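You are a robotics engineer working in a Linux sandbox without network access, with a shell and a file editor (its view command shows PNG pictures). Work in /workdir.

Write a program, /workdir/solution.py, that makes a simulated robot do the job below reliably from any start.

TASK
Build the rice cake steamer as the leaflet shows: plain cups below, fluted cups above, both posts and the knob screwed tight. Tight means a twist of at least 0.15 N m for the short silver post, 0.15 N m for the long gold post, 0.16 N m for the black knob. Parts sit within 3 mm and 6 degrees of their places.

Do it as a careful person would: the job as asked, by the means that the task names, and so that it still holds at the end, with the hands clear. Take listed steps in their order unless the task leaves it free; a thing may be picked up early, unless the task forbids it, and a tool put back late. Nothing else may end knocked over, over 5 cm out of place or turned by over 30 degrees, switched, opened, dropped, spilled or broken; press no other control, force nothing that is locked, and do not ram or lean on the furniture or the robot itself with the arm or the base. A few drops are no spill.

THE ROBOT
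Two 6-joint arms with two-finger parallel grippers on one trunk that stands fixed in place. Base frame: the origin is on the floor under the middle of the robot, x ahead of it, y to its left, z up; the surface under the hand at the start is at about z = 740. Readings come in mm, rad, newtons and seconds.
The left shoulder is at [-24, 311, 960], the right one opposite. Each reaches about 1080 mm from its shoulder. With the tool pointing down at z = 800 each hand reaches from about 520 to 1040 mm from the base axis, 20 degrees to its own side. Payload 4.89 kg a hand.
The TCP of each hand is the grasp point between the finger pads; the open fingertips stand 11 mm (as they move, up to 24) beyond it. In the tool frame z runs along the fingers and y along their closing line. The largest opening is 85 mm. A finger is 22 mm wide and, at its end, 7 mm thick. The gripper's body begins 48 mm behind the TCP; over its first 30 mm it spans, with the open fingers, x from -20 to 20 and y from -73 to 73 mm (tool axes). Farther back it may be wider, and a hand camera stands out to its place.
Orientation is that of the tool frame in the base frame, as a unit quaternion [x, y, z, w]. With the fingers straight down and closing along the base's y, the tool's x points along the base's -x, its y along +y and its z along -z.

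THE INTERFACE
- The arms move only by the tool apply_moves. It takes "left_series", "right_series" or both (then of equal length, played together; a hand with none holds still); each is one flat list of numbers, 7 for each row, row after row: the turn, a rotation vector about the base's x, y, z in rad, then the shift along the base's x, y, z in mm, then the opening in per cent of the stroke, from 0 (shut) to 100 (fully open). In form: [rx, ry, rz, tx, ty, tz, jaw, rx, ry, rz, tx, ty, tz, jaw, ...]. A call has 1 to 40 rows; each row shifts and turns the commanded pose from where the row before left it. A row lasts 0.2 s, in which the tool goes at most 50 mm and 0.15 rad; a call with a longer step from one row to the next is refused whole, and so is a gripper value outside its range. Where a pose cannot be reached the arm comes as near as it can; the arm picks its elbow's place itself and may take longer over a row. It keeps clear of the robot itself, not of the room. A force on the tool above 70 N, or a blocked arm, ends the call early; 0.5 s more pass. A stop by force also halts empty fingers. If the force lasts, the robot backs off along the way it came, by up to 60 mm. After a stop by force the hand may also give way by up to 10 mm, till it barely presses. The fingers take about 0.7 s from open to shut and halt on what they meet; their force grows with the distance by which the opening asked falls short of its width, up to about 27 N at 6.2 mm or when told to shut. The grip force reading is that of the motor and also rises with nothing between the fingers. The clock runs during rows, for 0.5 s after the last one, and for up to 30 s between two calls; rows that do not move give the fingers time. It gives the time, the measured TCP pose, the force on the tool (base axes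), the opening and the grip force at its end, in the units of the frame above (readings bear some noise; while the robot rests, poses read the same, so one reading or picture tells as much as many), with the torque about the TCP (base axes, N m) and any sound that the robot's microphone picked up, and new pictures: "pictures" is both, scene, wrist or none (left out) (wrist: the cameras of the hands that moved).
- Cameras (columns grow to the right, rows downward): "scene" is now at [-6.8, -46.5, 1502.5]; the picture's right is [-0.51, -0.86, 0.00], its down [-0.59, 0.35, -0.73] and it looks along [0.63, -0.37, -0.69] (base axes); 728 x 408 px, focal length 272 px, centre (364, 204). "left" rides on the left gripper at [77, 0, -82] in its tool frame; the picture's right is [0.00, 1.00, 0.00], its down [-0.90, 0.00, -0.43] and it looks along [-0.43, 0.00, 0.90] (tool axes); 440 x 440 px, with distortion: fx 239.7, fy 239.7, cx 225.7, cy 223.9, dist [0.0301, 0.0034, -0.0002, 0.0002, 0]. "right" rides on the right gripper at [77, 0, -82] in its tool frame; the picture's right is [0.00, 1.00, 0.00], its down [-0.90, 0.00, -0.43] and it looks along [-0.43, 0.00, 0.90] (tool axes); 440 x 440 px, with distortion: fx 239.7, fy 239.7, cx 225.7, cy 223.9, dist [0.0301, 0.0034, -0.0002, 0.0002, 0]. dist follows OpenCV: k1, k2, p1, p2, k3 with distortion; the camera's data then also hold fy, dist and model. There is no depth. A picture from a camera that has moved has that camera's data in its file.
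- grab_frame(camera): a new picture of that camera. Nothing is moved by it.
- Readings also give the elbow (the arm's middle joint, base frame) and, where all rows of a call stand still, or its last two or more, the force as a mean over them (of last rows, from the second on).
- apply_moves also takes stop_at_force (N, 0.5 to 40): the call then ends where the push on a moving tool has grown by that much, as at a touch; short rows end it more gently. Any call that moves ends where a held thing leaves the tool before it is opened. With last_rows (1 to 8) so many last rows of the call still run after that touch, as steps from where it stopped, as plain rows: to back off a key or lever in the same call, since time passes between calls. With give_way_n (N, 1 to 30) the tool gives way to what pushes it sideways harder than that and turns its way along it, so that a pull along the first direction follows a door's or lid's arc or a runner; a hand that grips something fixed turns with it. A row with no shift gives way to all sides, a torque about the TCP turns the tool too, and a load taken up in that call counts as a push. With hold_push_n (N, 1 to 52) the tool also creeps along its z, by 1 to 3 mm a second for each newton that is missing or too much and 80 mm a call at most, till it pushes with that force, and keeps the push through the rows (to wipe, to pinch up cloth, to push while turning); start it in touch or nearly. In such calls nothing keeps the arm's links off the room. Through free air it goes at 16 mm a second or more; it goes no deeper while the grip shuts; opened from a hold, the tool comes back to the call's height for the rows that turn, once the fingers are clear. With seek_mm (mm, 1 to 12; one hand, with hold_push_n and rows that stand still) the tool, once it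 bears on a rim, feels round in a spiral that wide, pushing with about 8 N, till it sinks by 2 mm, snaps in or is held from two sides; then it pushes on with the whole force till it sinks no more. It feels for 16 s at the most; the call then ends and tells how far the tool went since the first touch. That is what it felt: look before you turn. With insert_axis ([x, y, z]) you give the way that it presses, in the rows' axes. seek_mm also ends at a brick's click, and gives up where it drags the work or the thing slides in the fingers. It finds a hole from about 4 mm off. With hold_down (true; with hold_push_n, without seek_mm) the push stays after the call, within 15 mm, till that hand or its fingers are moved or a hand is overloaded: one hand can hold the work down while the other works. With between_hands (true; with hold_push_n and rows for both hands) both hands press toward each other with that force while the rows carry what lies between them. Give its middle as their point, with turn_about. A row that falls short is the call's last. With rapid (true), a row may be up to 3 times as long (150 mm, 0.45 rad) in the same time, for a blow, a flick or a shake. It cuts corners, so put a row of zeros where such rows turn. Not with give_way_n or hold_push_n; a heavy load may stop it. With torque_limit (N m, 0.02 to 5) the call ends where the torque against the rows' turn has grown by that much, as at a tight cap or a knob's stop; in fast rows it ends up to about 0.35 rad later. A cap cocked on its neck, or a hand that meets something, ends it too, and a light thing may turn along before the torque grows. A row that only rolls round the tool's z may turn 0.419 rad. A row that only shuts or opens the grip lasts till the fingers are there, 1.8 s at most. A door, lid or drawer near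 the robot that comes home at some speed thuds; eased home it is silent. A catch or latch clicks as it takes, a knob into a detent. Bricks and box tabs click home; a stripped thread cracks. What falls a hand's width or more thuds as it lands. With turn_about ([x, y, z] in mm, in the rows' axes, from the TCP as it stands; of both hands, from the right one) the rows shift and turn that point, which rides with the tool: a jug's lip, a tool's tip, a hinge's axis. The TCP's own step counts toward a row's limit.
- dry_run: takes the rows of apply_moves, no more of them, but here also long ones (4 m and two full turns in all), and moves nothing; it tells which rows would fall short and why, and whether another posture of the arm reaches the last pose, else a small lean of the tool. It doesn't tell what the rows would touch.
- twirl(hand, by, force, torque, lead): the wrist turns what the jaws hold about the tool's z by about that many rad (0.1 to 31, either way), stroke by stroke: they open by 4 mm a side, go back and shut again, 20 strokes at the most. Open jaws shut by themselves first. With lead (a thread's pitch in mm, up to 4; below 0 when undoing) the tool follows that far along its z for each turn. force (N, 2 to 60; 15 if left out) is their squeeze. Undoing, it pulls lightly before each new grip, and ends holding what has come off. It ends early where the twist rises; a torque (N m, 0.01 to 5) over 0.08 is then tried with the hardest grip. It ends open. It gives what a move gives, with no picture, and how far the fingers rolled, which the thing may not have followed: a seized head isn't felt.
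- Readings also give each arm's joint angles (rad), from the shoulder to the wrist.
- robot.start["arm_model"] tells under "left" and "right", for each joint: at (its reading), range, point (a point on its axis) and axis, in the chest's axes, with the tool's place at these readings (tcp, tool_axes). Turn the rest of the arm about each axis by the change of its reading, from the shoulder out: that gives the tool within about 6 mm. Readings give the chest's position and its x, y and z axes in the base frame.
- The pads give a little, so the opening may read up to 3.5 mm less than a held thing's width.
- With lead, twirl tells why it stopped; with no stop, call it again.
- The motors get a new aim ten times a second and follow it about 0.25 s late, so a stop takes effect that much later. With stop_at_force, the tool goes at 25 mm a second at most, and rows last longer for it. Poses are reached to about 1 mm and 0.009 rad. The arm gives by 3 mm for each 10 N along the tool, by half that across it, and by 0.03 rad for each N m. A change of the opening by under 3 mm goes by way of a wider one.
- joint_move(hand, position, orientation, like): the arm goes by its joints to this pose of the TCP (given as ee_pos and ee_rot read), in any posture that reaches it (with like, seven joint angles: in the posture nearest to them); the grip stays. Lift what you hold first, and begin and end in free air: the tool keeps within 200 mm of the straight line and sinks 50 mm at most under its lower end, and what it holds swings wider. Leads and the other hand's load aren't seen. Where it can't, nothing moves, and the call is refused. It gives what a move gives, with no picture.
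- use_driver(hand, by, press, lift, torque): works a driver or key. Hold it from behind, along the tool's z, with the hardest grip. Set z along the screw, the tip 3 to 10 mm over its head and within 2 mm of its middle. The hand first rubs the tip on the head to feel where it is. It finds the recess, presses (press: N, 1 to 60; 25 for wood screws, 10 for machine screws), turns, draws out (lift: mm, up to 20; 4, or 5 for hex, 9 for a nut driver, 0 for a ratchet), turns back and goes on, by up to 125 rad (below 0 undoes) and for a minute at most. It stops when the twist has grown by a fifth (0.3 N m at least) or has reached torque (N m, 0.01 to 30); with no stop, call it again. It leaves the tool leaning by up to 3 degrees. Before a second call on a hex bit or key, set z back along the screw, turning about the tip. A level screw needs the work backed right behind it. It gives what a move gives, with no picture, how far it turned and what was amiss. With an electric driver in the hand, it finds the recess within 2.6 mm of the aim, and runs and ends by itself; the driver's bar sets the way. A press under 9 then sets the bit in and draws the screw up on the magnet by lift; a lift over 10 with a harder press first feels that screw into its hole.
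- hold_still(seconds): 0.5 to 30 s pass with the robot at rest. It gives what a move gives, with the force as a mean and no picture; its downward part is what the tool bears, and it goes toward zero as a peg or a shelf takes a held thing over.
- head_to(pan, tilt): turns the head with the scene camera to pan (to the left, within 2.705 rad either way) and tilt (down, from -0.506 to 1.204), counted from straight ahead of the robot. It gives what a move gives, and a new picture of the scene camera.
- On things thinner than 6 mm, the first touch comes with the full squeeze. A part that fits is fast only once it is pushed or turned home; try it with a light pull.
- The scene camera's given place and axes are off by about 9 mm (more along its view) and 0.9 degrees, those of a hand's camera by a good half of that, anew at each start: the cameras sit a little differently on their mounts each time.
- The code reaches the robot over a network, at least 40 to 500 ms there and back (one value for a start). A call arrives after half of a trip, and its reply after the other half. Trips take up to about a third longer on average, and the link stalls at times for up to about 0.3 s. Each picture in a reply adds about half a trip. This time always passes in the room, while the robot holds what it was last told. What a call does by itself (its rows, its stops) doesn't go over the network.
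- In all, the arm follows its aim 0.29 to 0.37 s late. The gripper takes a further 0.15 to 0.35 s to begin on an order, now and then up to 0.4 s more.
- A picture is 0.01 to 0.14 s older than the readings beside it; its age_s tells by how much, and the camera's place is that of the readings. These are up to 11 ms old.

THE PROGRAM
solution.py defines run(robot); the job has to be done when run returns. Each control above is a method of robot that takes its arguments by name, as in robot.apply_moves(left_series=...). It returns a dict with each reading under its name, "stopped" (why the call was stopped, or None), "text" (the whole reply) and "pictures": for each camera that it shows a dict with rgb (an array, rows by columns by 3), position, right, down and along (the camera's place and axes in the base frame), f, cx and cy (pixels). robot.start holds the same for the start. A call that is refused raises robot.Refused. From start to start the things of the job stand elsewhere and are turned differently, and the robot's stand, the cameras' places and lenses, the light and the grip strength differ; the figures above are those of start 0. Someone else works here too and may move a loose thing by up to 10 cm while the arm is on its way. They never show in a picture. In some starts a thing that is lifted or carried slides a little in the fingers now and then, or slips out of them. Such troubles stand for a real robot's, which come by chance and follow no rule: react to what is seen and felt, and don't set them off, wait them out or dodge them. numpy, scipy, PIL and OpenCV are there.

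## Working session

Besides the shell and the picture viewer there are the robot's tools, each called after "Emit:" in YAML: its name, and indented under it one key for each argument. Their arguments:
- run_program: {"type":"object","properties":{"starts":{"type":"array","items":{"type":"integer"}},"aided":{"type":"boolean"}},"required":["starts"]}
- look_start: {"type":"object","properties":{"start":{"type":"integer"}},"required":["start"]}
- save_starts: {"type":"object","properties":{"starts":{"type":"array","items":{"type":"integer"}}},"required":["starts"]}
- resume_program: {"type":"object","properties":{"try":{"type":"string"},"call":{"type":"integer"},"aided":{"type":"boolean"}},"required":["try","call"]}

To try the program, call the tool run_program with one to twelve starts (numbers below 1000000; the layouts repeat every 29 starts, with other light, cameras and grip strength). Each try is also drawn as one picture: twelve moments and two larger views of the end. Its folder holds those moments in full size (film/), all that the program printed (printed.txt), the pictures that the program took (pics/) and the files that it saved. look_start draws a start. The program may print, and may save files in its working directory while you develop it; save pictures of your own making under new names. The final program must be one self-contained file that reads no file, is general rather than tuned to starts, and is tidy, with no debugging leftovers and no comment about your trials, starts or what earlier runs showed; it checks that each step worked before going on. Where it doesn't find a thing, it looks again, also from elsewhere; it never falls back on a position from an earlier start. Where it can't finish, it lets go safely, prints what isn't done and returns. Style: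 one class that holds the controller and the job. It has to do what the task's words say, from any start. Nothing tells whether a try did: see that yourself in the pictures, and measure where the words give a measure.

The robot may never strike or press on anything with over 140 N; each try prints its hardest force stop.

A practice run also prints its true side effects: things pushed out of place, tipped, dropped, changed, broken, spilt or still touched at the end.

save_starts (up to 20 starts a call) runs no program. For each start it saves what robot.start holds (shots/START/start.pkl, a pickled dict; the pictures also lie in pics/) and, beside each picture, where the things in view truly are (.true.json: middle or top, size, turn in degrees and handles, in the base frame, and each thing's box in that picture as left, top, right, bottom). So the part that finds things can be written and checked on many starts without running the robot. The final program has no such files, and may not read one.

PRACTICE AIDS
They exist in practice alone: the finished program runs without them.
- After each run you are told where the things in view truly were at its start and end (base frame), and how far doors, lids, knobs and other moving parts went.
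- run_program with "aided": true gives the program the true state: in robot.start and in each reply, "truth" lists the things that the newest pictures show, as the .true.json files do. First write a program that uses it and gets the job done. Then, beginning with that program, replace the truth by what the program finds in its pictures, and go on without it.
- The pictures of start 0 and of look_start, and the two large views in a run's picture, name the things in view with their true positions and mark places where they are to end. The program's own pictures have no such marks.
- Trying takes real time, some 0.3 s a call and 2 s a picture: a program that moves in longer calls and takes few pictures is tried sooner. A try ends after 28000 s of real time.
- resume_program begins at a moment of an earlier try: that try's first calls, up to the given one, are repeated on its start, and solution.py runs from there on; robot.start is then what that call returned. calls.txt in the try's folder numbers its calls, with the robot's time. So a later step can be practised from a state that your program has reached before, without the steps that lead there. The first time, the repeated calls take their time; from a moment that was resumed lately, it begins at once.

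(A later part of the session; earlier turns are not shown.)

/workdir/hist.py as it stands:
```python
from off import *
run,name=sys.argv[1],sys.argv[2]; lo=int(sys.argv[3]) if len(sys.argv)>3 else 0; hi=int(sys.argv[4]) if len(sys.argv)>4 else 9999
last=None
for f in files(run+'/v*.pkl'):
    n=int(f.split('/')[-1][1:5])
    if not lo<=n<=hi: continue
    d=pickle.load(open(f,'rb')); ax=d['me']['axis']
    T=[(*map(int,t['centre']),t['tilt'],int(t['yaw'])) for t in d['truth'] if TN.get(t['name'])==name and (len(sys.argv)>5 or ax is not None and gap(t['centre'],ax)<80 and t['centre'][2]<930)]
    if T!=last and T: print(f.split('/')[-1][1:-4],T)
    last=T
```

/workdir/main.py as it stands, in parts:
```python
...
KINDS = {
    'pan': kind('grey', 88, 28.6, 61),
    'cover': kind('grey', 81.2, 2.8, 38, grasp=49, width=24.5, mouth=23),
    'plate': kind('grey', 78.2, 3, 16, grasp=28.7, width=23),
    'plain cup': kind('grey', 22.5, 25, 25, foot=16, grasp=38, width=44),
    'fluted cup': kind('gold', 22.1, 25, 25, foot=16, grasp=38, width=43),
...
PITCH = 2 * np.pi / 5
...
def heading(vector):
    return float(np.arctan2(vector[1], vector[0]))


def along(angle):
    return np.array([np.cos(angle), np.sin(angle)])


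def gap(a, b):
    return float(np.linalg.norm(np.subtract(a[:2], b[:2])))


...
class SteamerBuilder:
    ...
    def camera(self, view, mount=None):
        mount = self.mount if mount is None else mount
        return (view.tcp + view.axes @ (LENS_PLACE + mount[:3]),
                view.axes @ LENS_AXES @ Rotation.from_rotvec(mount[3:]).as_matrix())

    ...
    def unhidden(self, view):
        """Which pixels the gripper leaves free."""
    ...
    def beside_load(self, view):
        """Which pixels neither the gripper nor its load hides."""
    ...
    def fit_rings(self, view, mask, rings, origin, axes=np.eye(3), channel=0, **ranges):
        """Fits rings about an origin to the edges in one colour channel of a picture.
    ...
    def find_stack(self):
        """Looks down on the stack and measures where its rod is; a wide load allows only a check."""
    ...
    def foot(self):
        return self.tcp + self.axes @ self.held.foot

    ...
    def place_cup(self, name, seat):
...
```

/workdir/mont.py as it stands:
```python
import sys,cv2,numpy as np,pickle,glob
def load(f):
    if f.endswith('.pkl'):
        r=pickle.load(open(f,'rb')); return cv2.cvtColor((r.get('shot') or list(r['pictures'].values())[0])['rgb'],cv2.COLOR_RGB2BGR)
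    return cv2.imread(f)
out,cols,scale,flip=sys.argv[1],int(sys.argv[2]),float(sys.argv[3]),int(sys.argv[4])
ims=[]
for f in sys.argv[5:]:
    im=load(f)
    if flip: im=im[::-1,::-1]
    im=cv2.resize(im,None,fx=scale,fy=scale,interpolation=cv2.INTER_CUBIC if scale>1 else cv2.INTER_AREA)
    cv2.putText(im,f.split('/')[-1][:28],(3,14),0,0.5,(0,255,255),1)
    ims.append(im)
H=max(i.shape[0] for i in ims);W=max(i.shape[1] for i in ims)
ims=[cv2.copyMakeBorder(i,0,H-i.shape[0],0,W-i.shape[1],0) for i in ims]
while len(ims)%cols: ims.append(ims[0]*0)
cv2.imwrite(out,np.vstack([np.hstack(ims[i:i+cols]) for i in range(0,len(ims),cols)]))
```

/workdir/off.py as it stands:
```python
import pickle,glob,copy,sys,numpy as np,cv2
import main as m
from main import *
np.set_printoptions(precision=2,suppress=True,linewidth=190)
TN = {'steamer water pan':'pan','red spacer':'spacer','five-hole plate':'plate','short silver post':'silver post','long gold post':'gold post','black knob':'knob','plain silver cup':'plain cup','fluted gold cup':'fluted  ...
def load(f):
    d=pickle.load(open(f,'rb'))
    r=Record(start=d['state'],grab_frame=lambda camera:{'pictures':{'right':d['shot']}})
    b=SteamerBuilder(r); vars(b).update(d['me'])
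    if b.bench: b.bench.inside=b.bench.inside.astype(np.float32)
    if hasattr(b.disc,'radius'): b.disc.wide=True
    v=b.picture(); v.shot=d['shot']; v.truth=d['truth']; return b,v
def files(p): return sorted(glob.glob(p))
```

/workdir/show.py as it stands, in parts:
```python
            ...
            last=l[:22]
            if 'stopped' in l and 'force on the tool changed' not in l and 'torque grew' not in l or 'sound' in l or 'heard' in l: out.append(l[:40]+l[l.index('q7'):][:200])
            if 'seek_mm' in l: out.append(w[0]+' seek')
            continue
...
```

Emit:
run_program:
  starts: [19,20,9,5,6,7]
  aided: true

```text
start 19: the program ran to its end; ended at 798 s after 401 calls; force stops 0; side effects: none; picture: runs/021_start19/film.png
truly, at the start (base frame, mm): steamer water pan middle [767.0, -460.0, 770.0], turned 132.0 degrees; red spacer middle [789.0, -285.0, 752.0], turned 138.0 degrees; five-hole plate middle [925.0, -352.0, 748.0], turned -134.0 degrees; plain silver cup middle [589.0, -485.0, 753.0], turned -142.0 degrees; plain silver cup middle [451.0, -505.0, 753.0], turned -50.0 degrees; plain silver cup middle [535.0, -422.0, 753.0], turned -165.0 degrees; plain silver cup middle [428.0, -701.0, 753.0], turned 174.0 degrees; plain silver cup middle [310.0, -585.0, 753.0], turned -151.0 degrees; five-hole plate middle [832.0, -121.0, 748.0], turned 164.0 degrees; fluted gold cup middle [661.0, -230.0, 753.0], turned -134.0 degrees; fluted gold cup middle [738.0, -247.0, 753.0], turned 34.0 degrees; fluted gold cup middle [498.0, -554.0, 753.0], turned 53.0 degrees; fluted gold cup middle [537.0, -737.0, 753.0], turned 135.0 degrees; fluted gold cup middle [441.0, -598.0, 753.0], turned -164.0 degrees; cone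 drip cover middle [628.0, -629.0, 759.0], turned 134.0 degrees; short silver post middle [1011.0, -198.0, 771.0], turned -5.0 degrees
truly, at the end (base frame, mm): steamer water pan middle [766.0, -462.0, 770.0], turned 126.0 degrees; five-hole plate middle [766.0, -462.0, 830.0], turned -128.0 degrees; plain silver cup middle [713.0, -464.0, 774.0], turned -112.0 degrees; plain silver cup middle [747.0, -413.0, 775.0], turned 155.0 degrees; five-hole plate middle [765.0, -462.0, 780.0], turned 164.0 degrees; fluted gold cup middle [752.0, -412.0, 825.0], turned -54.0 degrees; fluted gold cup middle [714.0, -460.0, 825.0], turned 163.0 degrees; cone drip cover middle [766.0, -463.0, 879.0], turned 121.0 degrees; short silver post middle [766.0, -462.0, 819.0], turned -24.0 degrees; long gold post middle [766.0, -462.0, 874.0], turned 34.0 degrees; black knob middle [766.0, -462.0, 910.0], turned -35.0 degrees; leaflet middle [928.0, -623.0, 873.0], turned -135.0 degrees
The steamer is built.

start 20: the program ran to its end; ended at 902 s after 409 calls; force stops 0; side effects: none; picture: runs/021_start20/film.png
truly, at the start (base frame, mm): steamer water pan middle [778.0, -480.0, 770.0], turned -131.0 degrees; red spacer middle [681.0, -241.0, 752.0], turned 115.0 degrees; five-hole plate middle [933.0, -346.0, 748.0], turned -135.0 degrees; plain silver cup middle [711.0, -178.0, 753.0], turned -102.0 degrees; plain silver cup middle [515.0, -419.0, 753.0], turned 97.0 degrees; plain silver cup middle [438.0, -494.0, 753.0], turned -164.0 degrees; plain silver cup middle [359.0, -678.0, 753.0], turned 45.0 degrees; plain silver cup middle [378.0, -595.0, 753.0], turned -55.0 degrees; five-hole plate middle [876.0, -143.0, 748.0], turned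 140.0 degrees; fluted gold cup middle [629.0, -326.0, 753.0], turned -147.0 degrees; fluted gold cup middle [604.0, -402.0, 753.0], turned 146.0 degrees; fluted gold cup middle [550.0, -521.0, 753.0], turned 156.0 degrees; fluted gold cup middle [483.0, -589.0, 753.0], turned -71.0 degrees; fluted gold cup middle [506.0, -744.0, 753.0], turned 130.0 degrees; cone drip cover middle [629.0, -640.0, 759.0], turned 133.0 degrees; short silver post middle [1095.0, -308.0, 771.0], turned -61.0 degrees
truly, at the end (base frame, mm): steamer water pan middle [780.0, -480.0, 770.0], turned -134.0 degrees; red spacer middle [781.0, -480.0, 760.0], turned 112.0 degrees; five-hole plate middle [780.0, -481.0, 830.0], turned -155.0 degrees; plain silver cup middle [804.0, -526.0, 775.0], turned -132.0 degrees; plain silver cup middle [744.0, -517.0, 773.0], turned 165.0 degrees; plain silver cup middle [789.0, -429.0, 775.0], turned 129.0 degrees; plain silver cup middle [734.0, -457.0, 775.0], turned 49.0 degrees; five-hole plate middle [781.0, -480.0, 780.0], turned 135.0 degrees; fluted gold cup middle [803.0, -527.0, 825.0], turned -116.0 degrees; fluted gold cup middle [734.0, -456.0, 825.0], turned 137.0 degrees; cone drip cover middle [780.0, -481.0, 879.0], turned 116.0 degrees; short silver post middle [780.0, -480.0, 819.0], turned -72.0 degrees; long gold post middle [780.0, -480.0, 874.0], turned -110.0 degrees; black knob middle [780.0, -480.0, 910.0], turned -46.0 degrees; leaflet middle [928.0, -623.0, 873.0], turned -135.0 degrees
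Setback: the fluted cup has shifted in the fingers.
The steamer is built.

start 9: the program ran to its end; ended at 1087 s after 505 calls; force stops 0; side effects: none; picture: runs/021_start9/film.png
truly, at the start (base frame, mm): steamer water pan middle [750.0, -502.0, 770.0], turned -134.0 degrees; red spacer middle [1016.0, -309.0, 752.0], turned -64.0 degrees; five-hole plate middle [891.0, -374.0, 748.0], turned -138.0 degrees; plain silver cup middle [565.0, -382.0, 753.0], turned -102.0 degrees; plain silver cup middle [466.0, -430.0, 753.0], turned 149.0 degrees; plain silver cup middle [464.0, -592.0, 753.0], turned 131.0 degrees; plain silver cup middle [424.0, -521.0, 753.0], turned -46.0 degrees; plain silver cup middle [404.0, -655.0, 753.0], turned 170.0 degrees; five-hole plate middle [820.0, -180.0, 748.0], turned 127.0 degrees; fluted gold cup middle [613.0, -447.0, 753.0], turned 134.0 degrees; fluted gold cup middle [623.0, -297.0, 753.0], turned -28.0 degrees; fluted gold cup middle [497.0, -724.0, 753.0], turned -88.0 degrees; fluted gold cup middle [538.0, -538.0, 753.0], turned -45.0 degrees; fluted gold cup middle [332.0, -736.0, 753.0], turned -151.0 degrees; cone drip cover middle [607.0, -647.0, 759.0], turned -136.0 degrees; short silver post middle [656.0, -362.0, 771.0], turned 120.0 degrees
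truly, at the end (base frame, mm): steamer water pan middle [748.0, -500.0, 770.0], turned -142.0 degrees; five-hole plate middle [748.0, -500.0, 780.0], turned -155.0 degrees; plain silver cup middle [770.0, -547.0, 774.0], turned -128.0 degrees; plain silver cup middle [757.0, -449.0, 773.0], turned 79.0 degrees; plain silver cup middle [709.0, -536.0, 775.0], turned -153.0 degrees; plain silver cup middle [702.0, -475.0, 773.0], turned -179.0 degrees; five-hole plate middle [747.0, -500.0, 830.0], turned 132.0 degrees; fluted gold cup middle [702.0, -474.0, 823.0], turned -180.0 degrees; fluted gold cup middle [708.0, -535.0, 823.0], turned 42.0 degrees; fluted gold cup middle [758.0, -449.0, 823.0], turned -162.0 degrees; cone drip cover middle [747.0, -500.0, 879.0], turned -115.0 degrees; short silver post middle [748.0, -500.0, 819.0], turned 95.0 degrees; long gold post middle [748.0, -500.0, 874.0], turned 125.0 degrees; black knob middle [748.0, -500.0, 910.0], turned -77.0 degrees; leaflet middle [892.0, -659.0, 873.0], turned -135.0 degrees
Setback: the plate slipped out of the fingers.
Setback: the cover does not go down on the rod.
Setback: the cover does not go down on the rod.
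Setback: the cover does not go down on the rod.
The steamer is built.

start 5: the program ran to its end; ended at 801 s after 419 calls; force stops 0; side effects: none; picture: runs/021_start5/film.png
truly, at the start (base frame, mm): steamer water pan middle [783.0, -478.0, 770.0], turned -132.0 degrees; red spacer middle [802.0, -303.0, 752.0], turned 55.0 degrees; five-hole plate middle [939.0, -318.0, 748.0], turned -134.0 degrees; plain silver cup middle [578.0, -342.0, 753.0], turned 174.0 degrees; plain silver cup middle [526.0, -421.0, 753.0], turned 146.0 degrees; plain silver cup middle [389.0, -613.0, 753.0], turned 135.0 degrees; plain silver cup middle [585.0, -480.0, 753.0], turned -38.0 degrees; plain silver cup middle [425.0, -534.0, 753.0], turned 173.0 degrees; five-hole plate middle [865.0, -106.0, 748.0], turned -50.0 degrees; fluted gold cup middle [636.0, -425.0, 753.0], turned 115.0 degrees; fluted gold cup middle [467.0, -592.0, 753.0], turned 134.0 degrees; fluted gold cup middle [683.0, -361.0, 753.0], turned 176.0 degrees; fluted gold cup middle [479.0, -784.0, 753.0], turned -85.0 degrees; fluted gold cup middle [539.0, -530.0, 753.0], turned 133.0 degrees; cone drip cover middle [595.0, -653.0, 759.0], turned 138.0 degrees; short silver post middle [715.0, -190.0, 771.0], turned -23.0 degrees
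truly, at the end (base frame, mm): steamer water pan middle [787.0, -483.0, 770.0], turned -138.0 degrees; five-hole plate middle [787.0, -483.0, 830.0], turned -129.0 degrees; plain silver cup middle [735.0, -477.0, 773.0], turned -157.0 degrees; plain silver cup middle [776.0, -432.0, 773.0], turned 102.0 degrees; five-hole plate middle [787.0, -483.0, 780.0], turned -60.0 degrees; fluted gold cup middle [827.0, -516.0, 825.0], turned 134.0 degrees; fluted gold cup middle [735.0, -480.0, 824.0], turned -59.0 degrees; fluted gold cup middle [774.0, -432.0, 825.0], turned 90.0 degrees; cone drip cover middle [787.0, -482.0, 879.0], turned 131.0 degrees; short silver post middle [787.0, -483.0, 819.0], turned -44.0 degrees; long gold post middle [787.0, -483.0, 874.0], turned 176.0 degrees; black knob middle [787.0, -483.0, 910.0], turned 5.0 degrees; leaflet middle [928.0, -623.0, 873.0], turned -135.0 degrees
Setback: the fluted cup slipped out of the fingers.
The steamer is built.

start 6: the program ran to its end; ended at 931 s after 473 calls; force stops 0; side effects: none; picture: runs/021_start6/film.png
truly, at the start (base frame, mm): steamer water pan middle [771.0, -478.0, 770.0], turned -134.0 degrees; red spacer middle [769.0, -304.0, 752.0], turned 152.0 degrees; five-hole plate middle [933.0, -346.0, 748.0], turned -135.0 degrees; plain silver cup middle [650.0, -284.0, 753.0], turned 148.0 degrees; plain silver cup middle [561.0, -387.0, 753.0], turned 141.0 degrees; plain silver cup middle [479.0, -450.0, 753.0], turned 170.0 degrees; plain silver cup middle [403.0, -527.0, 753.0], turned 165.0 degrees; plain silver cup middle [321.0, -608.0, 753.0], turned -92.0 degrees; five-hole plate middle [844.0, -149.0, 748.0], turned -58.0 degrees;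 fluted gold cup middle [628.0, -442.0, 753.0], turned 135.0 degrees; fluted gold cup middle [531.0, -726.0, 753.0], turned -143.0 degrees; fluted gold cup middle [546.0, -499.0, 753.0], turned -43.0 degrees; fluted gold cup middle [503.0, -554.0, 753.0], turned -163.0 degrees; fluted gold cup middle [437.0, -644.0, 753.0], turned -93.0 degrees; cone drip cover middle [626.0, -633.0, 759.0], turned 135.0 degrees; short silver post middle [716.0, -193.0, 771.0], turned 124.0 degrees
truly, at the end (base frame, mm): steamer water pan middle [776.0, -475.0, 770.0], turned -143.0 degrees; red spacer middle [775.0, -475.0, 760.0], turned 154.0 degrees; five-hole plate middle [776.0, -475.0, 830.0], turned -140.0 degrees; plain silver cup middle [750.0, -520.0, 773.0], turned 60.0 degrees; plain silver cup middle [725.0, -464.0, 775.0], turned 145.0 degrees; plain silver cup middle [770.0, -423.0, 775.0], turned 119.0 degrees; five-hole plate middle [776.0, -475.0, 780.0], turned -66.0 degrees; fluted gold cup middle [772.0, -423.0, 824.0], turned 69.0 degrees; fluted gold cup middle [726.0, -462.0, 825.0], turned 2.0 degrees; cone drip cover middle [776.0, -474.0, 879.0], turned 121.0 degrees; short silver post middle [776.0, -475.0, 819.0], turned 99.0 degrees; long gold post middle [776.0, -475.0, 874.0], turned 96.0 degrees; black knob middle [776.0, -475.0, 910.0], turned -151.0 degrees; leaflet middle [928.0, -623.0, 873.0], turned -135.0 degrees
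Setback: the plain cup has shifted in the fingers.
Setback: the fluted cup has shifted in the fingers.
Setback: the fluted cup has shifted in the fingers.
Setback: the fluted cup has shifted in the fingers.
The steamer is built.

start 7: the program ran to its end; ended at 870 s after 375 calls; force stops 0; side effects: none; picture: runs/021_start7/film.png
truly, at the start (base frame, mm): steamer water pan middle [774.0, -478.0, 770.0], turned -140.0 degrees; red spacer middle [733.0, -293.0, 752.0], turned 42.0 degrees; five-hole plate middle [933.0, -346.0, 748.0], turned -135.0 degrees; plain silver cup middle [659.0, -273.0, 753.0], turned 50.0 degrees; plain silver cup middle [536.0, -395.0, 753.0], turned -28.0 degrees; plain silver cup middle [444.0, -493.0, 753.0], turned 142.0 degrees; plain silver cup middle [444.0, -618.0, 753.0], turned 128.0 degrees; plain silver cup middle [332.0, -628.0, 753.0], turned 38.0 degrees; five-hole plate middle [853.0, -145.0, 748.0], turned 140.0 degrees; fluted gold cup middle [619.0, -413.0, 753.0], turned 124.0 degrees; fluted gold cup middle [576.0, -488.0, 753.0], turned 148.0 degrees; fluted gold cup middle [377.0, -715.0, 753.0], turned 49.0 degrees; fluted gold cup middle [504.0, -550.0, 753.0], turned -40.0 degrees; fluted gold cup middle [483.0, -731.0, 753.0], turned -101.0 degrees; cone drip cover middle [629.0, -617.0, 759.0], turned 134.0 degrees; short silver post middle [811.0, -268.0, 771.0], turned 104.0 degrees
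truly, at the end (base frame, mm): steamer water pan middle [779.0, -478.0, 770.0], turned -144.0 degrees; red spacer middle [780.0, -478.0, 760.0], turned 36.0 degrees; five-hole plate middle [780.0, -478.0, 830.0], turned -153.0 degrees; plain silver cup middle [802.0, -525.0, 775.0], turned 49.0 degrees; plain silver cup middle [742.0, -515.0, 773.0], turned 45.0 degrees; plain silver cup middle [787.0, -427.0, 774.0], turned 77.0 degrees; plain silver cup middle [733.0, -454.0, 775.0], turned 132.0 degrees; five-hole plate middle [779.0, -478.0, 780.0], turned 135.0 degrees; fluted gold cup middle [733.0, -454.0, 823.0], turned 153.0 degrees; cone drip cover middle [780.0, -478.0, 879.0], turned 129.0 degrees; long gold post middle [779.0, -478.0, 874.0], turned 26.0 degrees; black knob middle [779.0, -478.0, 910.0], turned 111.0 degrees; leaflet middle [928.0, -623.0, 873.0], turned -135.0 degrees
truly, parts that move: mailer left inner wall turns from 90 (shut) to 0 (open) degrees: -0 at the start, -0 to -0 on the way, -0 at the end
The steamer is built.
```

```bash
cd /workdir; sed -i "s/out.append(l\[:40\]+l\[l.index('q7'):\]\[:200\])/out.append(l[:40]+l[l.index('q7'):][:130]) if 'seek_mm' not in l else None/; s/out.append(w\[0\]+' seek')/out.append(w[0]+' seek '+(re.findall(r'touch: (\\\\[.*?\\\\])',l) or [l[-120:]])[0])/" show.py; python3 show.py runs/021_*
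```

```text
== runs/021_start19
23 calib True 739.94 [-4.2  2.9 -1.8] [-12.    0.6  12. ] | 23 chart 19 | 32 fit find_stack 1.00 d 2.07 grow 0.09 err [ 0.3 -0. ] | 35 lower spacer 52.11 | 37 lower spacer 37.61 | #39 seek [-1.3, 0.0, -37.9] | 55 lower plate 27.90 | 57 lower plate 0.10 | 66 ASIDE silver post -0.35 | 70 at [ 856. -180.] | 82 lower silver post 7.80 | 112 TIGHT silver post 25.41 z -1.94 [3, 5, 4, 12, 14, 15, 13, 23] | 123 holes 5.24 0.14 | 137 fit find_stack 1.00 d 2.88 grow 0.24 err [ 0.2 -0.6] | 200 lower plate -0.30 | 216 lower gold post -0.10 | 253 TIGHT gold post 25.73 z -1.04 [3, 5, 12, 8, 9, 11, 13, 18, 19, 14, 18, 19, 17, 22, 19, 23] | 264 fit find_stack 1.00 d 2.29 grow 0.16 err [0.4 0.3] | 264 holes -9.82 0.26 | 337 lower cover 0.21 | 351 lower knob 4.30 | 394 TIGHT knob 38.22 z -1.14 [4, 6, 8, 6, 9, 10, 14, 18, 20, 17, 16, 19, 23] | 396 WITHDRAW
  end #400 t=797.5 move<trav
== runs/021_start20
23 calib True 740.07 [-1.7  3.4 -4.9] [-4.7  7.4 -1.6] | 23 chart 19 | 34 lower spacer -0.20 | 49 lower plate -0.20 | 60 ASIDE silver post -0.70 | 64 at [ 864. -232.] | 75 lower silver post 0.10 | 109 TIGHT silver post 25.58 z -2.17 [6, 8, 2, 13, 11, 10, 14, 10, 11, 15, 15, 18, 23] | 120 holes -1.61 -0.06 | 193 lower plate 0.10 | 208 lower gold post -0.30 | 239 TIGHT gold post 25.44 z -1.07 [4, 5, 11, 10, 10, 11, 12, 16, 17, 25] | 250 holes -5.21 0.30 | 280 fit check_hold 0.77 d 1.00 grow 0.00 fluted cup tilt 3.05 true 0.93 | 294 fit check_hold 0.80 d 4.60 grow 0.00 fluted cup tilt 0.87 true 0.95 | 294 WITHDRAW | 296 ASIDE fluted cup 0.00 | 300 at [ 620. -500.] | 343 lower cover -0.10 | 357 lower knob -0.10 | 402 TIGHT knob 38.30 z -1.27 [4, 2, 8, 10, 8, 13, 11, 12, 13, 14, 16, 18, 17, 19, 16, 24] | 404 WITHDRAW | 409 fit find_stack 1.00 d 2.29 grow 0.16 err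 [ 0.5 -0.6]
  end #408 t=900.9 move<trav
== runs/021_start5
23 calib True 739.64 [ 2.5 -0.3 -9.4] [-0.3 -4.6 -7.4] | 23 chart 19 | 35 lower spacer 37.70 | 37 lower spacer -0.30 | 53 lower plate 14.10 | #55 seek [0.3, 0.2, -13.9] | 69 lower silver post 0.00 | 109 TIGHT silver post 25.88 z -3.44 [3, 5, 10, 11, 10, 19, 20, 20, 17, 15, 19, 16, 14, 9, 13, 15, 20, 21, 28] | 120 fit find_stack 1.00 d 2.94 grow 0.21 err [0.2 0.3] | 120 holes -4.78 -0.02 | 196 lower plate 28.70 | 198 lower plate 0.60 | 202 holes -8.12 0.16 | 221 lower gold post 0.00 | 251 TIGHT gold post 25.46 z -1.14 [2, 6, 3, 16, 13, 15, 20, 19, 26] | 262 holes -3.31 0.31 | 265 lower fluted cup 1.30 | 294 lower fluted cup 3.00 | 297 fit check_hold 0.83 d 3.80 grow 0.00 fluted cup tilt 0.80 true 0.12 | 311 lower fluted cup 2.60 | 313 lower fluted cup -1.40 | #323 t=620.8 move<travel rows=14  p=[817q7=0.264 ['heard: thud', 'stopped in row 14 (right hand): the held thing left the tool; the commanded pose is now the measured one | 323 WITHDRAW | 356 lower cover -0.10 | 369 lower knob 4.90 | 412 TIGHT knob 38.15 z -0.54 [5, 9, 5, 8, 8, 11, 10, 13, 14, 14, 16, 17, 29] | 414 WITHDRAW | 419 fit find_stack 1.00 d 2.35 grow 0.21 err [0.2 1.4]
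  end #418 t=800.7 move<trav
== runs/021_start6
23 calib True 739.95 [ -1.8  -3.5 -10.8] [ 3.   8.2 -4.7] | 23 chart 19 | 35 lower spacer -0.20 | 50 lower plate 13.80 | #52 seek [-0.4, 0.6, -13.9] | 66 lower silver post 8.40 | #68 seek [1.0, 1.3, -8.5] | 104 TIGHT silver post 25.61 z -3.05 [3, 8, 9, 8, 9, 9, 13, 17, 19, 11, 20, 17, 14, 14, 23] | 115 fit find_stack 1.00 d 3.30 grow 0.44 err [ 0.4 -0.1] | 128 fit check_hold 0.86 d 1.77 grow 0.00 plain cup tilt 5.63 true 6.86 | 128 WITHDRAW | 130 ASIDE plain cup 0.00 | 134 at [ 800. -316.] | 147 lower plain cup 1.50 | 155 fit measure 0.14 d 5.12 grow -0.08 | 155 measure plain cup [ 560.9 -387.3] NONE [618.0, -359.0, 753.0] | 171 lower plain cup 1.40 | 185 lower plain cup -2.00 | 214 lower plate -0.10 | 230 lower gold post -0.10 | 260 TIGHT gold post 25.46 z -0.25 [5, 6, 8, 7, 19, 13, 17, 21, 23] | 271 holes -5.91 -0.25 | 287 lower fluted cup 9.60 | 290 fit check_hold 0.65 d 3.90 grow 0.00 fluted cup tilt 5.04 true 7.34 | 290 WITHDRAW | 292 ASIDE fluted cup -0.01 | 296 at [ 780. -316.] | 310 fit check_hold 0.72 d 1.06 grow 0.00 fluted cup tilt 4.44 true 0.22 | 310 WITHDRAW | 312 ASIDE fluted cup 0.00 | 316 at [ 624. -360.] | 331 fit check_hold 0.76 d 1.31 grow 0.00 fluted cup tilt 4.20 true 0.14 | 331 WITHDRAW | 333 ASIDE fluted cup 0.00 | 337 at [ 728. -256.] | 367 fit check_hold 0.70 d 1.25 grow 0.00 fluted cup tilt 3.88 true 0.88 | 409 lower cover 0.00 | 423 lower knob -0.20 | 466 TIGHT knob 38.35 z -1.35 [-1, 5, 8, 8, 7, 14, 7, 16, 17, 18, 16, 21, 21, 25] | 468 WITHDRAW
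  end #472 t=931.0 move<trav
== runs/021_start7
23 calib True 739.88 [-2.7  7.5 -5. ] [ 9.5 -9.1  7.2] | 23 chart 19 | 34 lower spacer -0.20 | 49 lower plate 0.00 | 62 lower silver post -0.20 | 92 TIGHT silver post 25.39 z -1.48 [5, 10, 11, 4, 17, 18, 22, 16, 24] | 103 holes -1.81 0.17 | 176 lower plate 0.10 | 192 lower gold post -0.20 | 226 TIGHT gold post 25.66 z -1.88 [2, 7, 8, 5, 14, 8, 16, 16, 10, 18, 19, 20, 24] | 237 holes -4.81 0.35 | 309 fit find_stack 0.74 d 1.39 grow 0.00 err [0.3 2. ] | 311 lower cover -0.30 | 318 measure knob [ 629.  -332.5] err [-1.   1.3] | 324 lower knob 6.00 | #326 seek [-2.3, 0.9, -6.0] | 368 TIGHT knob 38.15 z -0.18 [4, 9, 8, 12, 9, 9, 5, 14, 12, 16, 15, 17, 27] | 370 WITHDRAW
  end #374 t=868.9 move<trav
== runs/021_start9
23 calib True 740.07 [-5.5  1.6  2.1] [-9.   7.1 -9.3] | 23 chart 19 | 30 ASIDE spacer -0.25 | 34 at [ 788. -304.] | 45 lower spacer 37.90 | #47 seek [-2.6, 0.5, -37.7] | 51 fit find_stack 1.00 d 2.51 grow 0.43 err [0.  0.1] | #59 t=126.4 move<travel rows=16  p=[762.q7=0.394 ['stopped in row 13 (right hand): the held thing left the tool; the commanded pose is now the measured one'] | 59 WITHDRAW | 72 fit check_hold 0.98 d 0.68 grow 0.00 plate tilt 4.34 true 4.07 | 74 lower plate 29.50 | #76 seek [-0.7, 1.7, -28.6] | 89 lower silver post 0.00 | 122 TIGHT silver post 25.68 z -2.37 [0, 0, 5, 11, 15, 18, 13, 15, 12, 9, 5, 26] | 133 holes -10.62 0.04 | 178 lower plain cup 1.60 | 208 chart 11 | 220 lower plate 0.10 | 235 lower gold post 8.50 | 270 TIGHT gold post 25.59 z -0.57 [6, 7, 10, 10, 9, 17, 18, 17, 16, 18, 21, 21, 24] | 281 fit find_stack 1.00 d 3.25 grow 0.39 err [-1.   0.1] | 281 holes -7.33 0.08 | 298 fit check_hold 0.62 d 3.64 grow 0.00 fluted cup tilt 1.50 true 0.16 | 311 lower fluted cup 3.00 | 328 lower fluted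 cup 1.40 | 357 fit find_stack 0.55 d 0.53 grow 0.00 err [-1.4  0.1] | 359 fit find_stack 0.55 d 2.14 grow 0.00 err [-11.    5.6] | 361 fit find_stack 1.00 d 1.79 grow 0.00 err [-9.6  7.4] | 363 lower cover 28.51 | #365 seek [2.6, 1.8, -0.2] | #367 seek [-4.6, -1.3, 0.2] | #369 seek [-2.2, -2.4, 0.1] | 369 WITHDRAW | 371 ASIDE cover 0.00 | 375 at [ 556. -624.] | 384 fit find_stack 0.65 d 2.94 grow 0.00 err [-12.    5.7] | 386 lower cover 28.60 | #388 seek [2.1, 2.5, 0.1] | #390 seek [-1.2, -5.8, 0.3] | #392 seek [0.2, 0.9, -0.4] | 392 WITHDRAW | 394 ASIDE cover -0.00 | 398 at [ 556. -628.] | 407 fit find_stack 0.60 d 4.32 grow 0.00 err [-8.8  8.7] | 410 lower cover 28.00 | #412 seek [2.7, -0.3, 0.3] | #414 seek [5.0, 2.2, 0.2] | #416 seek [-1.0, -1.7, -0.4] | 416 WITHDRAW | 418 ASIDE cover 0.01 | 422 at [ 816. -292.] | 431 fit find_stack 0.67 d 5.21 grow 0.00 err [-9.6  7.8] | 434 lower cover 28.00 | #436 seek [2.1, -1.9, -0.1] | #438 seek [3.5, -2.8, -27.9] | 449 fit find_stack 0.97 d 9.08 grow 0.34 err [-0.8 -0.2] | 452 lower knob -0.40 | 498 TIGHT knob 38.57 z -2.37 [3, 3, 1, 8, 10, 6, 13, 11, 17, 13, 15, 16, 19, 15, 11, 7, 26] | 500 WITHDRAW | 505 fit find_stack 1.00 d 2.12 grow 0.32 err [-0.9 -0.4]
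  end #504 t=1086.7 move<tra
```

```bash
cd /workdir && cat > verify.py <<'E'
from off import *
for run in sys.argv[1:]:
    cups={}; last={}
    for f in files(run+'/v*.pkl'):
        d=pickle.load(open(f,'rb')); me=d['me']; ax=me['axis']
        if ax is None or me['held'] is not None: continue
        T=[t for t in d['truth'] if t['name'] in TN and gap(t['centre'],ax)<75]
        pl=[t for t in T if TN[t['name']]=='plate']
        for t in T:
            n=TN[t['name']]
            if 'cup' in n:
                z=775 if n[0]=='p' else 825
                p=min(pl,key=lambda p:abs(p['centre'][2]-z-5),default=None)
                if p is None or abs(p['centre'][2]-z-5)>4: continue
                a=heading(np.subtract(t['centre'],p['centre']))-np.radians(p['yaw']+18); k=int(np.round(a/PITCH))%5
                off=gap(t['centre'],np.array(p['centre'][:2])+52*along(np.radians(p['yaw']+18)+k*PITCH))
                cups[n[0],k]=(round(off,1),int(t['centre'][2]-z),round(t['tilt']))
            else: last[n+('2' if n=='plate' and t['centre'][2]>800 else '')]=(int(t['centre'][2]),round(t['tilt']))
    a=np.array(list(cups.values()))
    print(run[5:],len(cups),'cups off<=',a[:,0].max(),'dz',a[:,1].min(),a[:,1].max(),'tilt<=',a[:,2].max(),' '.join(f'{k[:4]}{v}' for k,v in last.items()).replace(' ',''))
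E
python3 verify.py runs/018_* runs/021_*; python3 hist.py runs/021_start5 'fluted cup' 315 345;  grep -hE '^ *#(32[0-9]|33[0-9]) |^(32[3-9]|33[0-9]) ' runs/021_start5/log.txt | cut -c1-130;  python3 mont.py /tmp/m.png 3 1 1 runs/021_start9/v035[79]_*.pkl runs/021_start9/v0361_*.pkl runs/021_start5/v0324_*.pkl runs/021_start6/v0310_*.pkl runs/021_start6/v0331_*.pkl
```

```text
018_start1 10 cups off<= 0.9 dz -2.0 0.0 tilt<= 2.0 pan(770,0)spac(760,0)plat(780,0)silv(819,0)plat(830,0)gold(874,0)cove(879,0)knob(910,0)
018_start10 10 cups off<= 1.0 dz -2.0 0.0 tilt<= 1.0 pan(770,0)spac(760,0)plat(780,0)silv(819,0)plat(830,0)cove(879,0)
018_start3 10 cups off<= 1.1 dz -2.0 0.0 tilt<= 1.0 pan(770,0)spac(760,0)plat(780,0)silv(819,0)plat(830,0)gold(874,0)cove(879,0)
018_start4 10 cups off<= 1.2 dz -2.0 0.0 tilt<= 1.0 pan(770,0)spac(760,0)plat(780,0)silv(819,0)plat(830,0)gold(874,0)cove(879,0)knob(910,0)
021_start19 10 cups off<= 0.9 dz -2.0 0.0 tilt<= 1.0 pan(770,0)spac(760,0)plat(780,0)silv(819,0)plat(830,0)gold(874,0)cove(879,0)
021_start20 10 cups off<= 1.5 dz -2.0 0.0 tilt<= 1.0 pan(770,0)spac(760,0)plat(780,0)silv(819,0)plat(830,0)cove(879,0)
021_start5 10 cups off<= 0.9 dz -2.0 0.0 tilt<= 1.0 pan(770,0)spac(760,0)plat(780,0)silv(819,0)plat(830,0)gold(874,0)cove(879,0)knob(910,0)
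021_start6 10 cups off<= 0.6 dz -2.0 0.0 tilt<= 2.0 pan(770,0)spac(760,0)plat(780,0)silv(819,0)plat(830,0)gold(874,0)cove(879,0)
021_start7 10 cups off<= 0.9 dz -2.0 0.0 tilt<= 2.0 pan(770,0)spac(760,0)plat(780,0)silv(819,0)plat(830,0)gold(874,0)cove(879,0)knob(910,0)
021_start9 10 cups off<= 1.1 dz -2.0 0.0 tilt<= 1.0 pan(770,0)spac(760,0)plat(780,0)silv(819,0)plat(830,0)gold(874,0)cove(879,0)knob(910,0)
0317_pick [(773, -532, 824, 0, 38), (831, -452, 823, 1, 156), (737, -483, 824, 0, -54), (772, -433, 825, 0, 94)]
0320_pick [(773, -532, 824, 0, 38), (831, -452, 823, 1, 156), (772, -433, 825, 0, 94)]
0324_withdraw [(773, -532, 824, 0, 38), (831, -452, 823, 1, 156), (737, -483, 824, 0, -54), (772, -433, 825, 0, 94)]
0334_pick [(773, -532, 824, 0, 38), (831, -452, 823, 1, 156), (772, -433, 825, 0, 94)]
0338_find_stack [(773, -532, 824, 0, 38), (831, -452, 823, 1, 156), (737, -483, 824, 0, -54), (772, -433, 825, 0, 94)]
0345_find_stack [(773, -532, 824, 0, 39), (831, -452, 823, 1, 156), (831, -513, 825, 0, 137), (737, -483, 824, 0, -54), (773, -433, 825, 0, 94)]
  #321 t=616.1 grip<pick rows=1  p=[683.5, -361.0, 778.0] F=[0.1, 0.0, 0.5] Tz=0.03 w=44.8 g=30.5 q7=0.428 
  #322 t=617.4 shift<pick rows=3  p=[682.5, -362.0, 790.1] F=[0.8, 0.4, -0.7] Tz=0.0 w=44.8 g=30.7 q7=0.428 
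  #323 t=620.8 move<travel rows=14  p=[817.3, -498.1, 996.8] F=[-0.4, 0.2, 0.6] Tz=-0.01 w=0.0 g=24.9 q7=0.264 ['heard: thud', 'st
323 WITHDRAW
  #325 t=622.0 shift<withdraw rows=2  p=[816.9, -498.3, 996.2] F=[0.2, -0.5, 0.0] Tz=0.01 w=0.0 g=25.2 q7=0.264 
  #326 t=624.1 move<travel rows=7  p=[869.7, -503.8, 1009.0] F=[-0.2, -0.2, 0.9] Tz=-0.03 w=85.2 g=0.1 q7=-0.159 
  #328 t=626.8 move<travel rows=7  p=[826.4, -506.4, 994.6] F=[0.8, -1.2, -0.5] Tz=0.02 w=85.2 g=0.0 q7=0.258 
329 fit find_stack 1.00 d 0.09 grow 0.33 err [-0.1  0.8]
329 holes -0.10 -0.12
329 fit inspect 0.51 d 1.03 grow 0.00
329 fit inspect 0.61 d 1.20 grow 0.00
329 fit inspect 0.56 d 1.44 grow 0.00
329 fit inspect 0.60 d 1.39 grow 0.00
329 fit inspect 0.57 d 1.42 grow 0.00
329 fit inspect 0.64 d 1.21 grow 0.00
329 fit inspect 0.60 d 1.14 grow 0.00
329 fit inspect 0.72 d 1.04 grow 0.00
329 fit inspect 0.97 d 0.22 grow 0.00
329 fit inspect 0.43 d 2.64 grow 0.00
  #330 t=630.8 move<travel rows=11  p=[758.2, -363.8, 856.3] F=[-0.2, -0.2, 0.0] Tz=-0.02 w=59.0 g=0.1 q7=0.836 
331 fit measure 1.00 d 1.09 grow 0.11
331 measure fluted cup [ 759.3 -364.1] err [0.4 0.4]
  #332 t=633.0 move<pick rows=4  p=[757.7, -365.3, 795.4] F=[-0.9, -0.7, -0.3] Tz=0.01 w=59.0 g=0.1 q7=0.833 
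  #333 t=634.9 shift<pick rows=6 {'stop_at_force': 5} p=[757.9, -363.4, 778.0] F=[-1.2, -0.2, -0.3] Tz=0.01 w=59.0 g=0.0 q7=0.836 
334 fit measure 0.85 d 0.40 grow 0.01
334 measure fluted cup [ 758.4 -363.6] err [-0.   0.4]
  #335 t=637.3 grip<pick rows=1  p=[757.9, -363.4, 778.3] F=[0.2, 0.0, -0.4] Tz=-0.01 w=44.6 g=30.7 q7=0.836 
  #336 t=638.6 shift<pick rows=3  p=[758.8, -363.9, 789.7] F=[0.4, 0.3, -0.3] Tz=-0.02 w=44.6 g=31.0 q7=0.836 
  #337 t=642.0 move<travel rows=13  p=[827.4, -503.7, 996.3] F=[0.0, 0.2, 1.1] Tz=-0.02 w=44.6 g=31.0 q7=0.269 
338 fit check_hold 0.77 d 1.54 grow 0.00 fluted cup tilt 1.28 true 0.02
338 fit find_stack 1.00 d 0.20 grow 0.25 err [-0.2  0.9]
338 holes 0.04 -0.17
  #339 t=644.8 move<hold_over rows=8  p=[829.0, -510.6, 868.8] F=[0.1, -0.3, 0.0] Tz=-0.01 w=44.6 g=30.7 q7=0.33 
```

View /tmp/m.png

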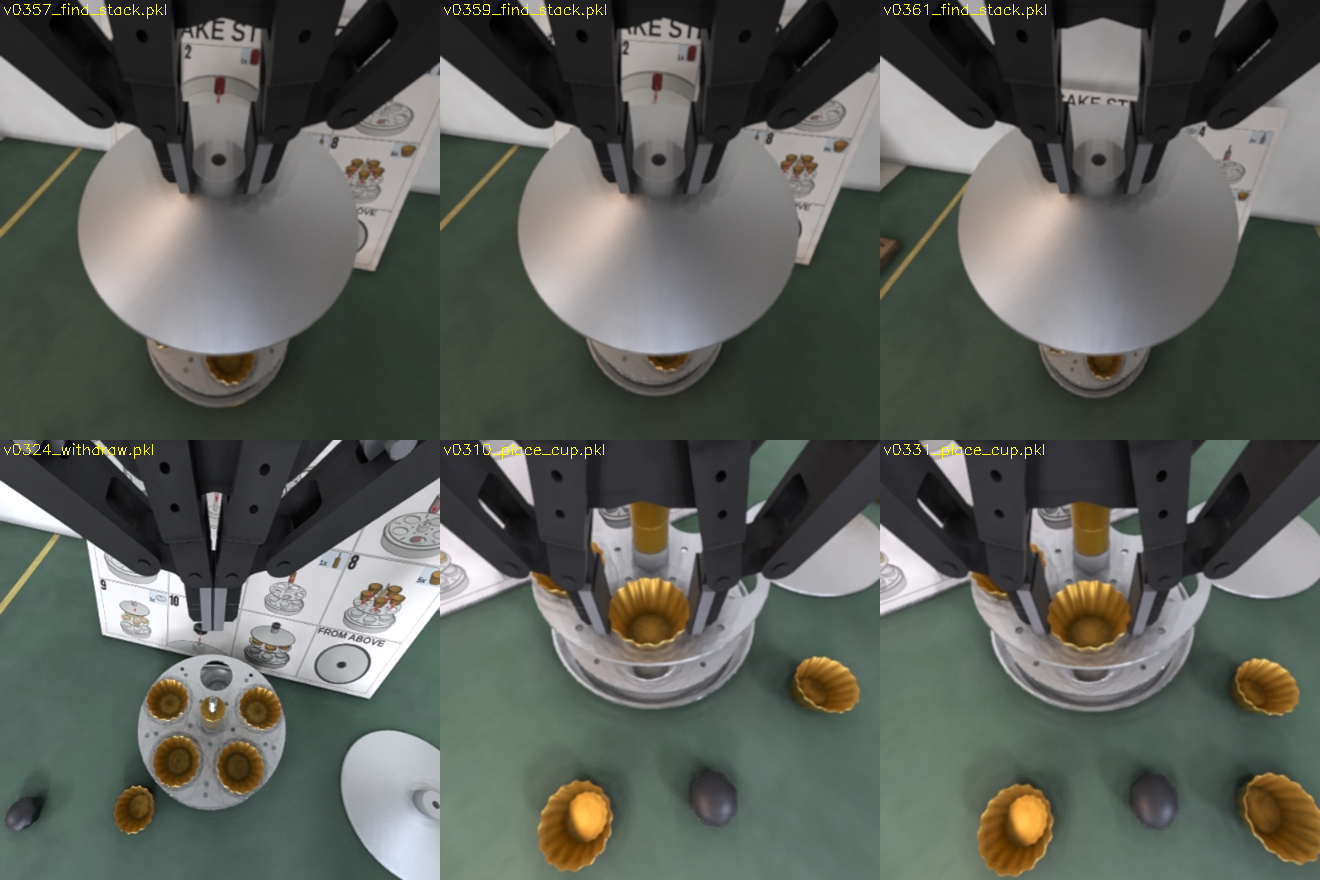

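```bash
cd /workdir && cat > tseat.py <<'E'
from off import *
R={}
for f in sum([files(r+'/v*place_cup.pkl') for r in sys.argv[1:]],[]):
    b,v=load(f)
    if not b.held or gap(b.camera(v)[0],b.axis)<80: continue
    name=b.held.name; s=KINDS[name]
    T=min([t for t in v.truth if TN.get(t['name'])==name],key=lambda t:np.linalg.norm(t['centre']-b.tcp),default=None)
    if T is None or gap(T['centre'],b.tcp)>10: continue
    axes=v.axes*[1,-1,-1]; o=b.foot()+axes[:,2]*s.face; mask=b.unhidden(v); out=[]
    for ch in (0,1,2):
        for rings in ([(s.radius-.3,0,0)],[(s.radius-.3,0,0),(19.1,-12.5,0)]):
            r=b.fit_rings(v,mask,rings,o,axes,ch,x=2,z=4,tilt_x=.13,tilt_y=.13); out.append(np.degrees(r.tilt))
    R.setdefault(name,[]).append([T['tilt']]+out)
    if T['tilt']>2.5: print(f,np.array(R[name][-1]))
for n,a in R.items():
    a=np.array(a); a=a[a[:,0]<2.5]; print(n,len(a)); print(np.percentile(a,[50,90,100],axis=0))
E
python3 tseat.py runs/016_start[39] runs/018_* runs/021_*
cat > twide.py <<'E'
from off import *
for f in sum([files(r+'/v*find_stack.pkl') for r in sys.argv[1:]],[]):
    b,v=load(f)
    if not b.held or not KINDS[b.held.name].wide: continue
    T=[t for t in v.truth if TN.get(t['name'])=='pan']; P=KINDS['pan']; out=[]
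    o=np.append(b.axis,b.table)
    for d in ((0,0),(8,0),(-8,0),(0,8),(0,-8),(20,0),(-20,0),(0,20)):
        oo=o+np.append(d[0]*along(b.facing)+d[1]*along(b.facing+np.pi/2),0)
        r=b.fit_rings(v,b.beside_load(v),[(P.radius,P.face,1)],oo,x=2,y=2); out.append('%.2f/%.1f'%(r.support,gap(r.origin,oo)))
    print(f[5:-15],b.held.name,'%.1f'%gap(o,T[0]['centre']) if T else '?',*out)
E
python3 twide.py runs/018_* runs/021_*
```

```text
runs/016_start9/v0412_place_cup.pkl [3.   3.2  3.82 1.56 2.96 2.96 3.5 ]
runs/021_start6/v0290_place_cup.pkl [8.   7.11 7.38 6.4  5.85 5.04 7.57]
plain cup 32
[[0.   1.25 1.51 1.22 1.63 1.01 1.46]
 [1.   2.01 2.59 1.99 2.53 1.94 2.61]
 [1.   2.2  3.32 2.47 3.23 2.35 3.23]]
fluted cup 30
[[0.   1.43 1.98 1.39 2.09 1.67 2.43]
 [1.   3.06 3.4  2.05 3.09 3.46 3.56]
 [1.   4.52 4.45 3.33 5.97 4.44 4.5 ]]
018_start1/v0059 plate 0.1 0.92/0.2 0.37/2.5 0.00/1.8 0.00/1.8 0.00/2.0 0.00/2.8 0.00/1.3 0.00/2.4
018_start1/v0214 plate 0.6 0.92/0.4 0.65/2.5 0.00/2.0 0.38/2.5 0.43/3.0 0.00/1.2 0.00/2.6 0.00/1.3
018_start1/v0347 cover 0.7 1.00/1.3 0.73/1.3 0.00/2.1 0.00/0.7 0.52/3.0 0.00/2.8 0.00/2.2 0.00/2.2
018_start10/v0052 plate 0.4 0.93/0.4 0.23/4.8 0.00/2.6 0.00/2.3 0.00/1.4 0.00/2.2 0.00/2.6 0.00/1.2
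018_start10/v0201 plate 0.6 1.00/0.8 0.42/2.2 0.00/2.8 0.27/2.5 0.28/1.0 0.00/1.0 0.00/2.6 0.00/2.8
018_start10/v0352 cover 0.7 1.00/0.2 0.68/2.0 0.00/2.1 0.00/1.4 0.00/0.7 0.00/1.0 0.00/2.2 0.00/2.0
018_start3/v0052 plate 0.3 1.00/0.8 0.32/2.8 0.00/2.6 0.00/2.3 0.00/1.7 0.00/2.8 0.00/0.9 0.00/2.1
018_start3/v0223 plate 0.4 1.00/1.3 0.50/1.3 0.00/2.5 0.26/1.5 0.22/2.0 0.00/2.5 0.00/2.6 0.00/2.5
018_start3/v0362 cover 0.7 1.00/1.1 0.73/1.8 0.00/2.1 0.00/2.0 0.00/2.1 0.00/2.4 0.00/2.2 0.00/1.6
018_start4/v0047 plate 0.6 0.93/0.5 0.33/1.4 0.00/2.8 0.00/2.6 0.00/2.8 0.00/2.2 0.00/2.1 0.00/2.0
018_start4/v0187 plate 0.3 1.00/0.4 0.52/2.3 0.00/2.2 0.27/2.3 0.31/1.9 0.00/2.8 0.00/1.3 0.00/2.2
018_start4/v0321 cover 0.9 1.00/1.6 0.70/1.7 0.00/2.1 0.00/2.2 0.00/2.9 0.00/2.8 0.00/1.5 0.00/2.0
021_start19/v0052 plate 0.6 0.76/0.2 0.00/2.3 0.00/1.2 0.00/1.7 0.00/1.6 0.00/2.8 0.00/1.2 0.00/1.1
021_start19/v0197 plate 0.2 1.00/0.7 0.55/0.7 0.00/2.6 0.32/2.6 0.00/1.7 0.00/2.1 0.00/1.4 0.00/2.6
021_start19/v0335 cover 0.4 1.00/0.6 0.83/1.6 0.00/2.8 0.00/0.5 0.00/0.8 0.00/0.7 0.00/2.2 0.00/2.8
021_start20/v0047 plate 0.4 1.00/0.7 0.41/1.6 0.00/2.8 0.00/2.1 0.00/2.2 0.00/2.8 0.00/1.4 0.00/2.0
021_start20/v0190 plate 0.3 1.00/1.0 0.67/1.6 0.00/2.3 0.32/1.1 0.33/0.8 0.00/2.5 0.00/2.2 0.00/2.3
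021_start20/v0341 cover 1.0 1.00/0.8 0.72/2.1 0.00/2.0 0.00/2.5 0.00/1.4 0.00/2.2 0.00/2.2 0.00/0.0
021_start5/v0050 plate 0.5 0.96/0.9 0.25/2.4 0.00/2.8 0.00/2.6 0.00/2.0 0.39/2.2 0.00/2.3 0.00/2.0
021_start5/v0193 plate 0.4 1.00/0.9 0.50/1.5 0.00/2.2 0.29/1.4 0.29/1.3 0.00/2.5 0.00/2.2 0.00/2.5
021_start5/v0354 cover 0.8 1.00/0.6 0.68/2.2 0.00/2.8 0.00/2.0 0.00/2.8 0.00/2.3 0.00/2.5 0.19/0.9
021_start6/v0048 plate 0.5 1.00/0.3 0.00/1.8 0.00/2.2 0.00/2.6 0.00/2.6 0.00/2.6 0.00/1.8 0.00/2.3
021_start6/v0212 plate 0.3 1.00/0.5 0.62/2.2 0.00/2.5 0.00/0.6 0.00/1.6 0.00/2.8 0.00/2.0 0.00/2.2
021_start6/v0407 cover 0.2 1.00/0.8 0.60/1.6 0.00/2.8 0.00/2.5 0.00/2.8 0.00/1.5 0.00/2.1 0.00/2.2
021_start7/v0047 plate 0.1 1.00/0.0 0.43/2.0 0.00/2.6 0.00/0.9 0.00/1.9 0.00/1.9 0.00/2.0 0.00/1.8
021_start7/v0174 plate 0.6 1.00/0.9 0.62/2.3 0.00/2.3 0.30/2.5 0.37/3.0 0.00/2.5 0.00/1.1 0.00/2.2
021_start7/v0309 cover 0.7 1.00/1.0 0.76/1.1 0.00/2.5 0.43/3.9 0.25/3.1 0.00/2.2 0.00/2.2 0.00/1.2
021_start9/v0072 plate 0.1 0.88/0.1 0.00/1.8 0.00/2.8 0.00/2.2 0.00/1.6 0.00/2.6 0.00/2.2 0.00/2.0
021_start9/v0217 plate 0.5 1.00/0.9 0.57/1.1 0.00/2.8 0.30/3.4 0.00/2.8 0.00/2.8 0.00/1.6 0.00/0.5
021_start9/v0357 cover 1.2 1.00/0.5 0.87/2.2 0.00/2.5 0.00/2.1 0.00/1.5 0.00/2.8 0.00/2.5 0.00/0.7
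021_start9/v0359 cover 11.2 0.00/2.8 1.00/2.1 0.00/2.1 0.00/0.5 0.00/2.1 0.67/0.6 0.00/2.5 0.00/2.2
021_start9/v0361 cover 14.0 0.00/2.4 1.00/4.7 0.00/2.8 0.00/0.9 0.00/2.1 0.67/3.4 0.00/1.5 0.00/1.3
021_start9/v0384 cover 14.0 0.00/1.6 0.00/2.8 0.00/0.0 0.00/1.6 0.00/2.5 0.69/3.0 0.00/2.5 0.00/1.5
021_start9/v0407 cover 15.1 0.00/1.1 0.00/2.0 0.00/2.2 0.00/1.1 0.00/2.1 0.00/2.4 0.00/1.0 0.00/2.5
021_start9/v0431 cover 16.7 0.00/2.0 0.00/2.8 0.00/1.8 0.00/0.5 0.00/2.8 1.00/4.0 0.00/0.5 0.00/2.5
```

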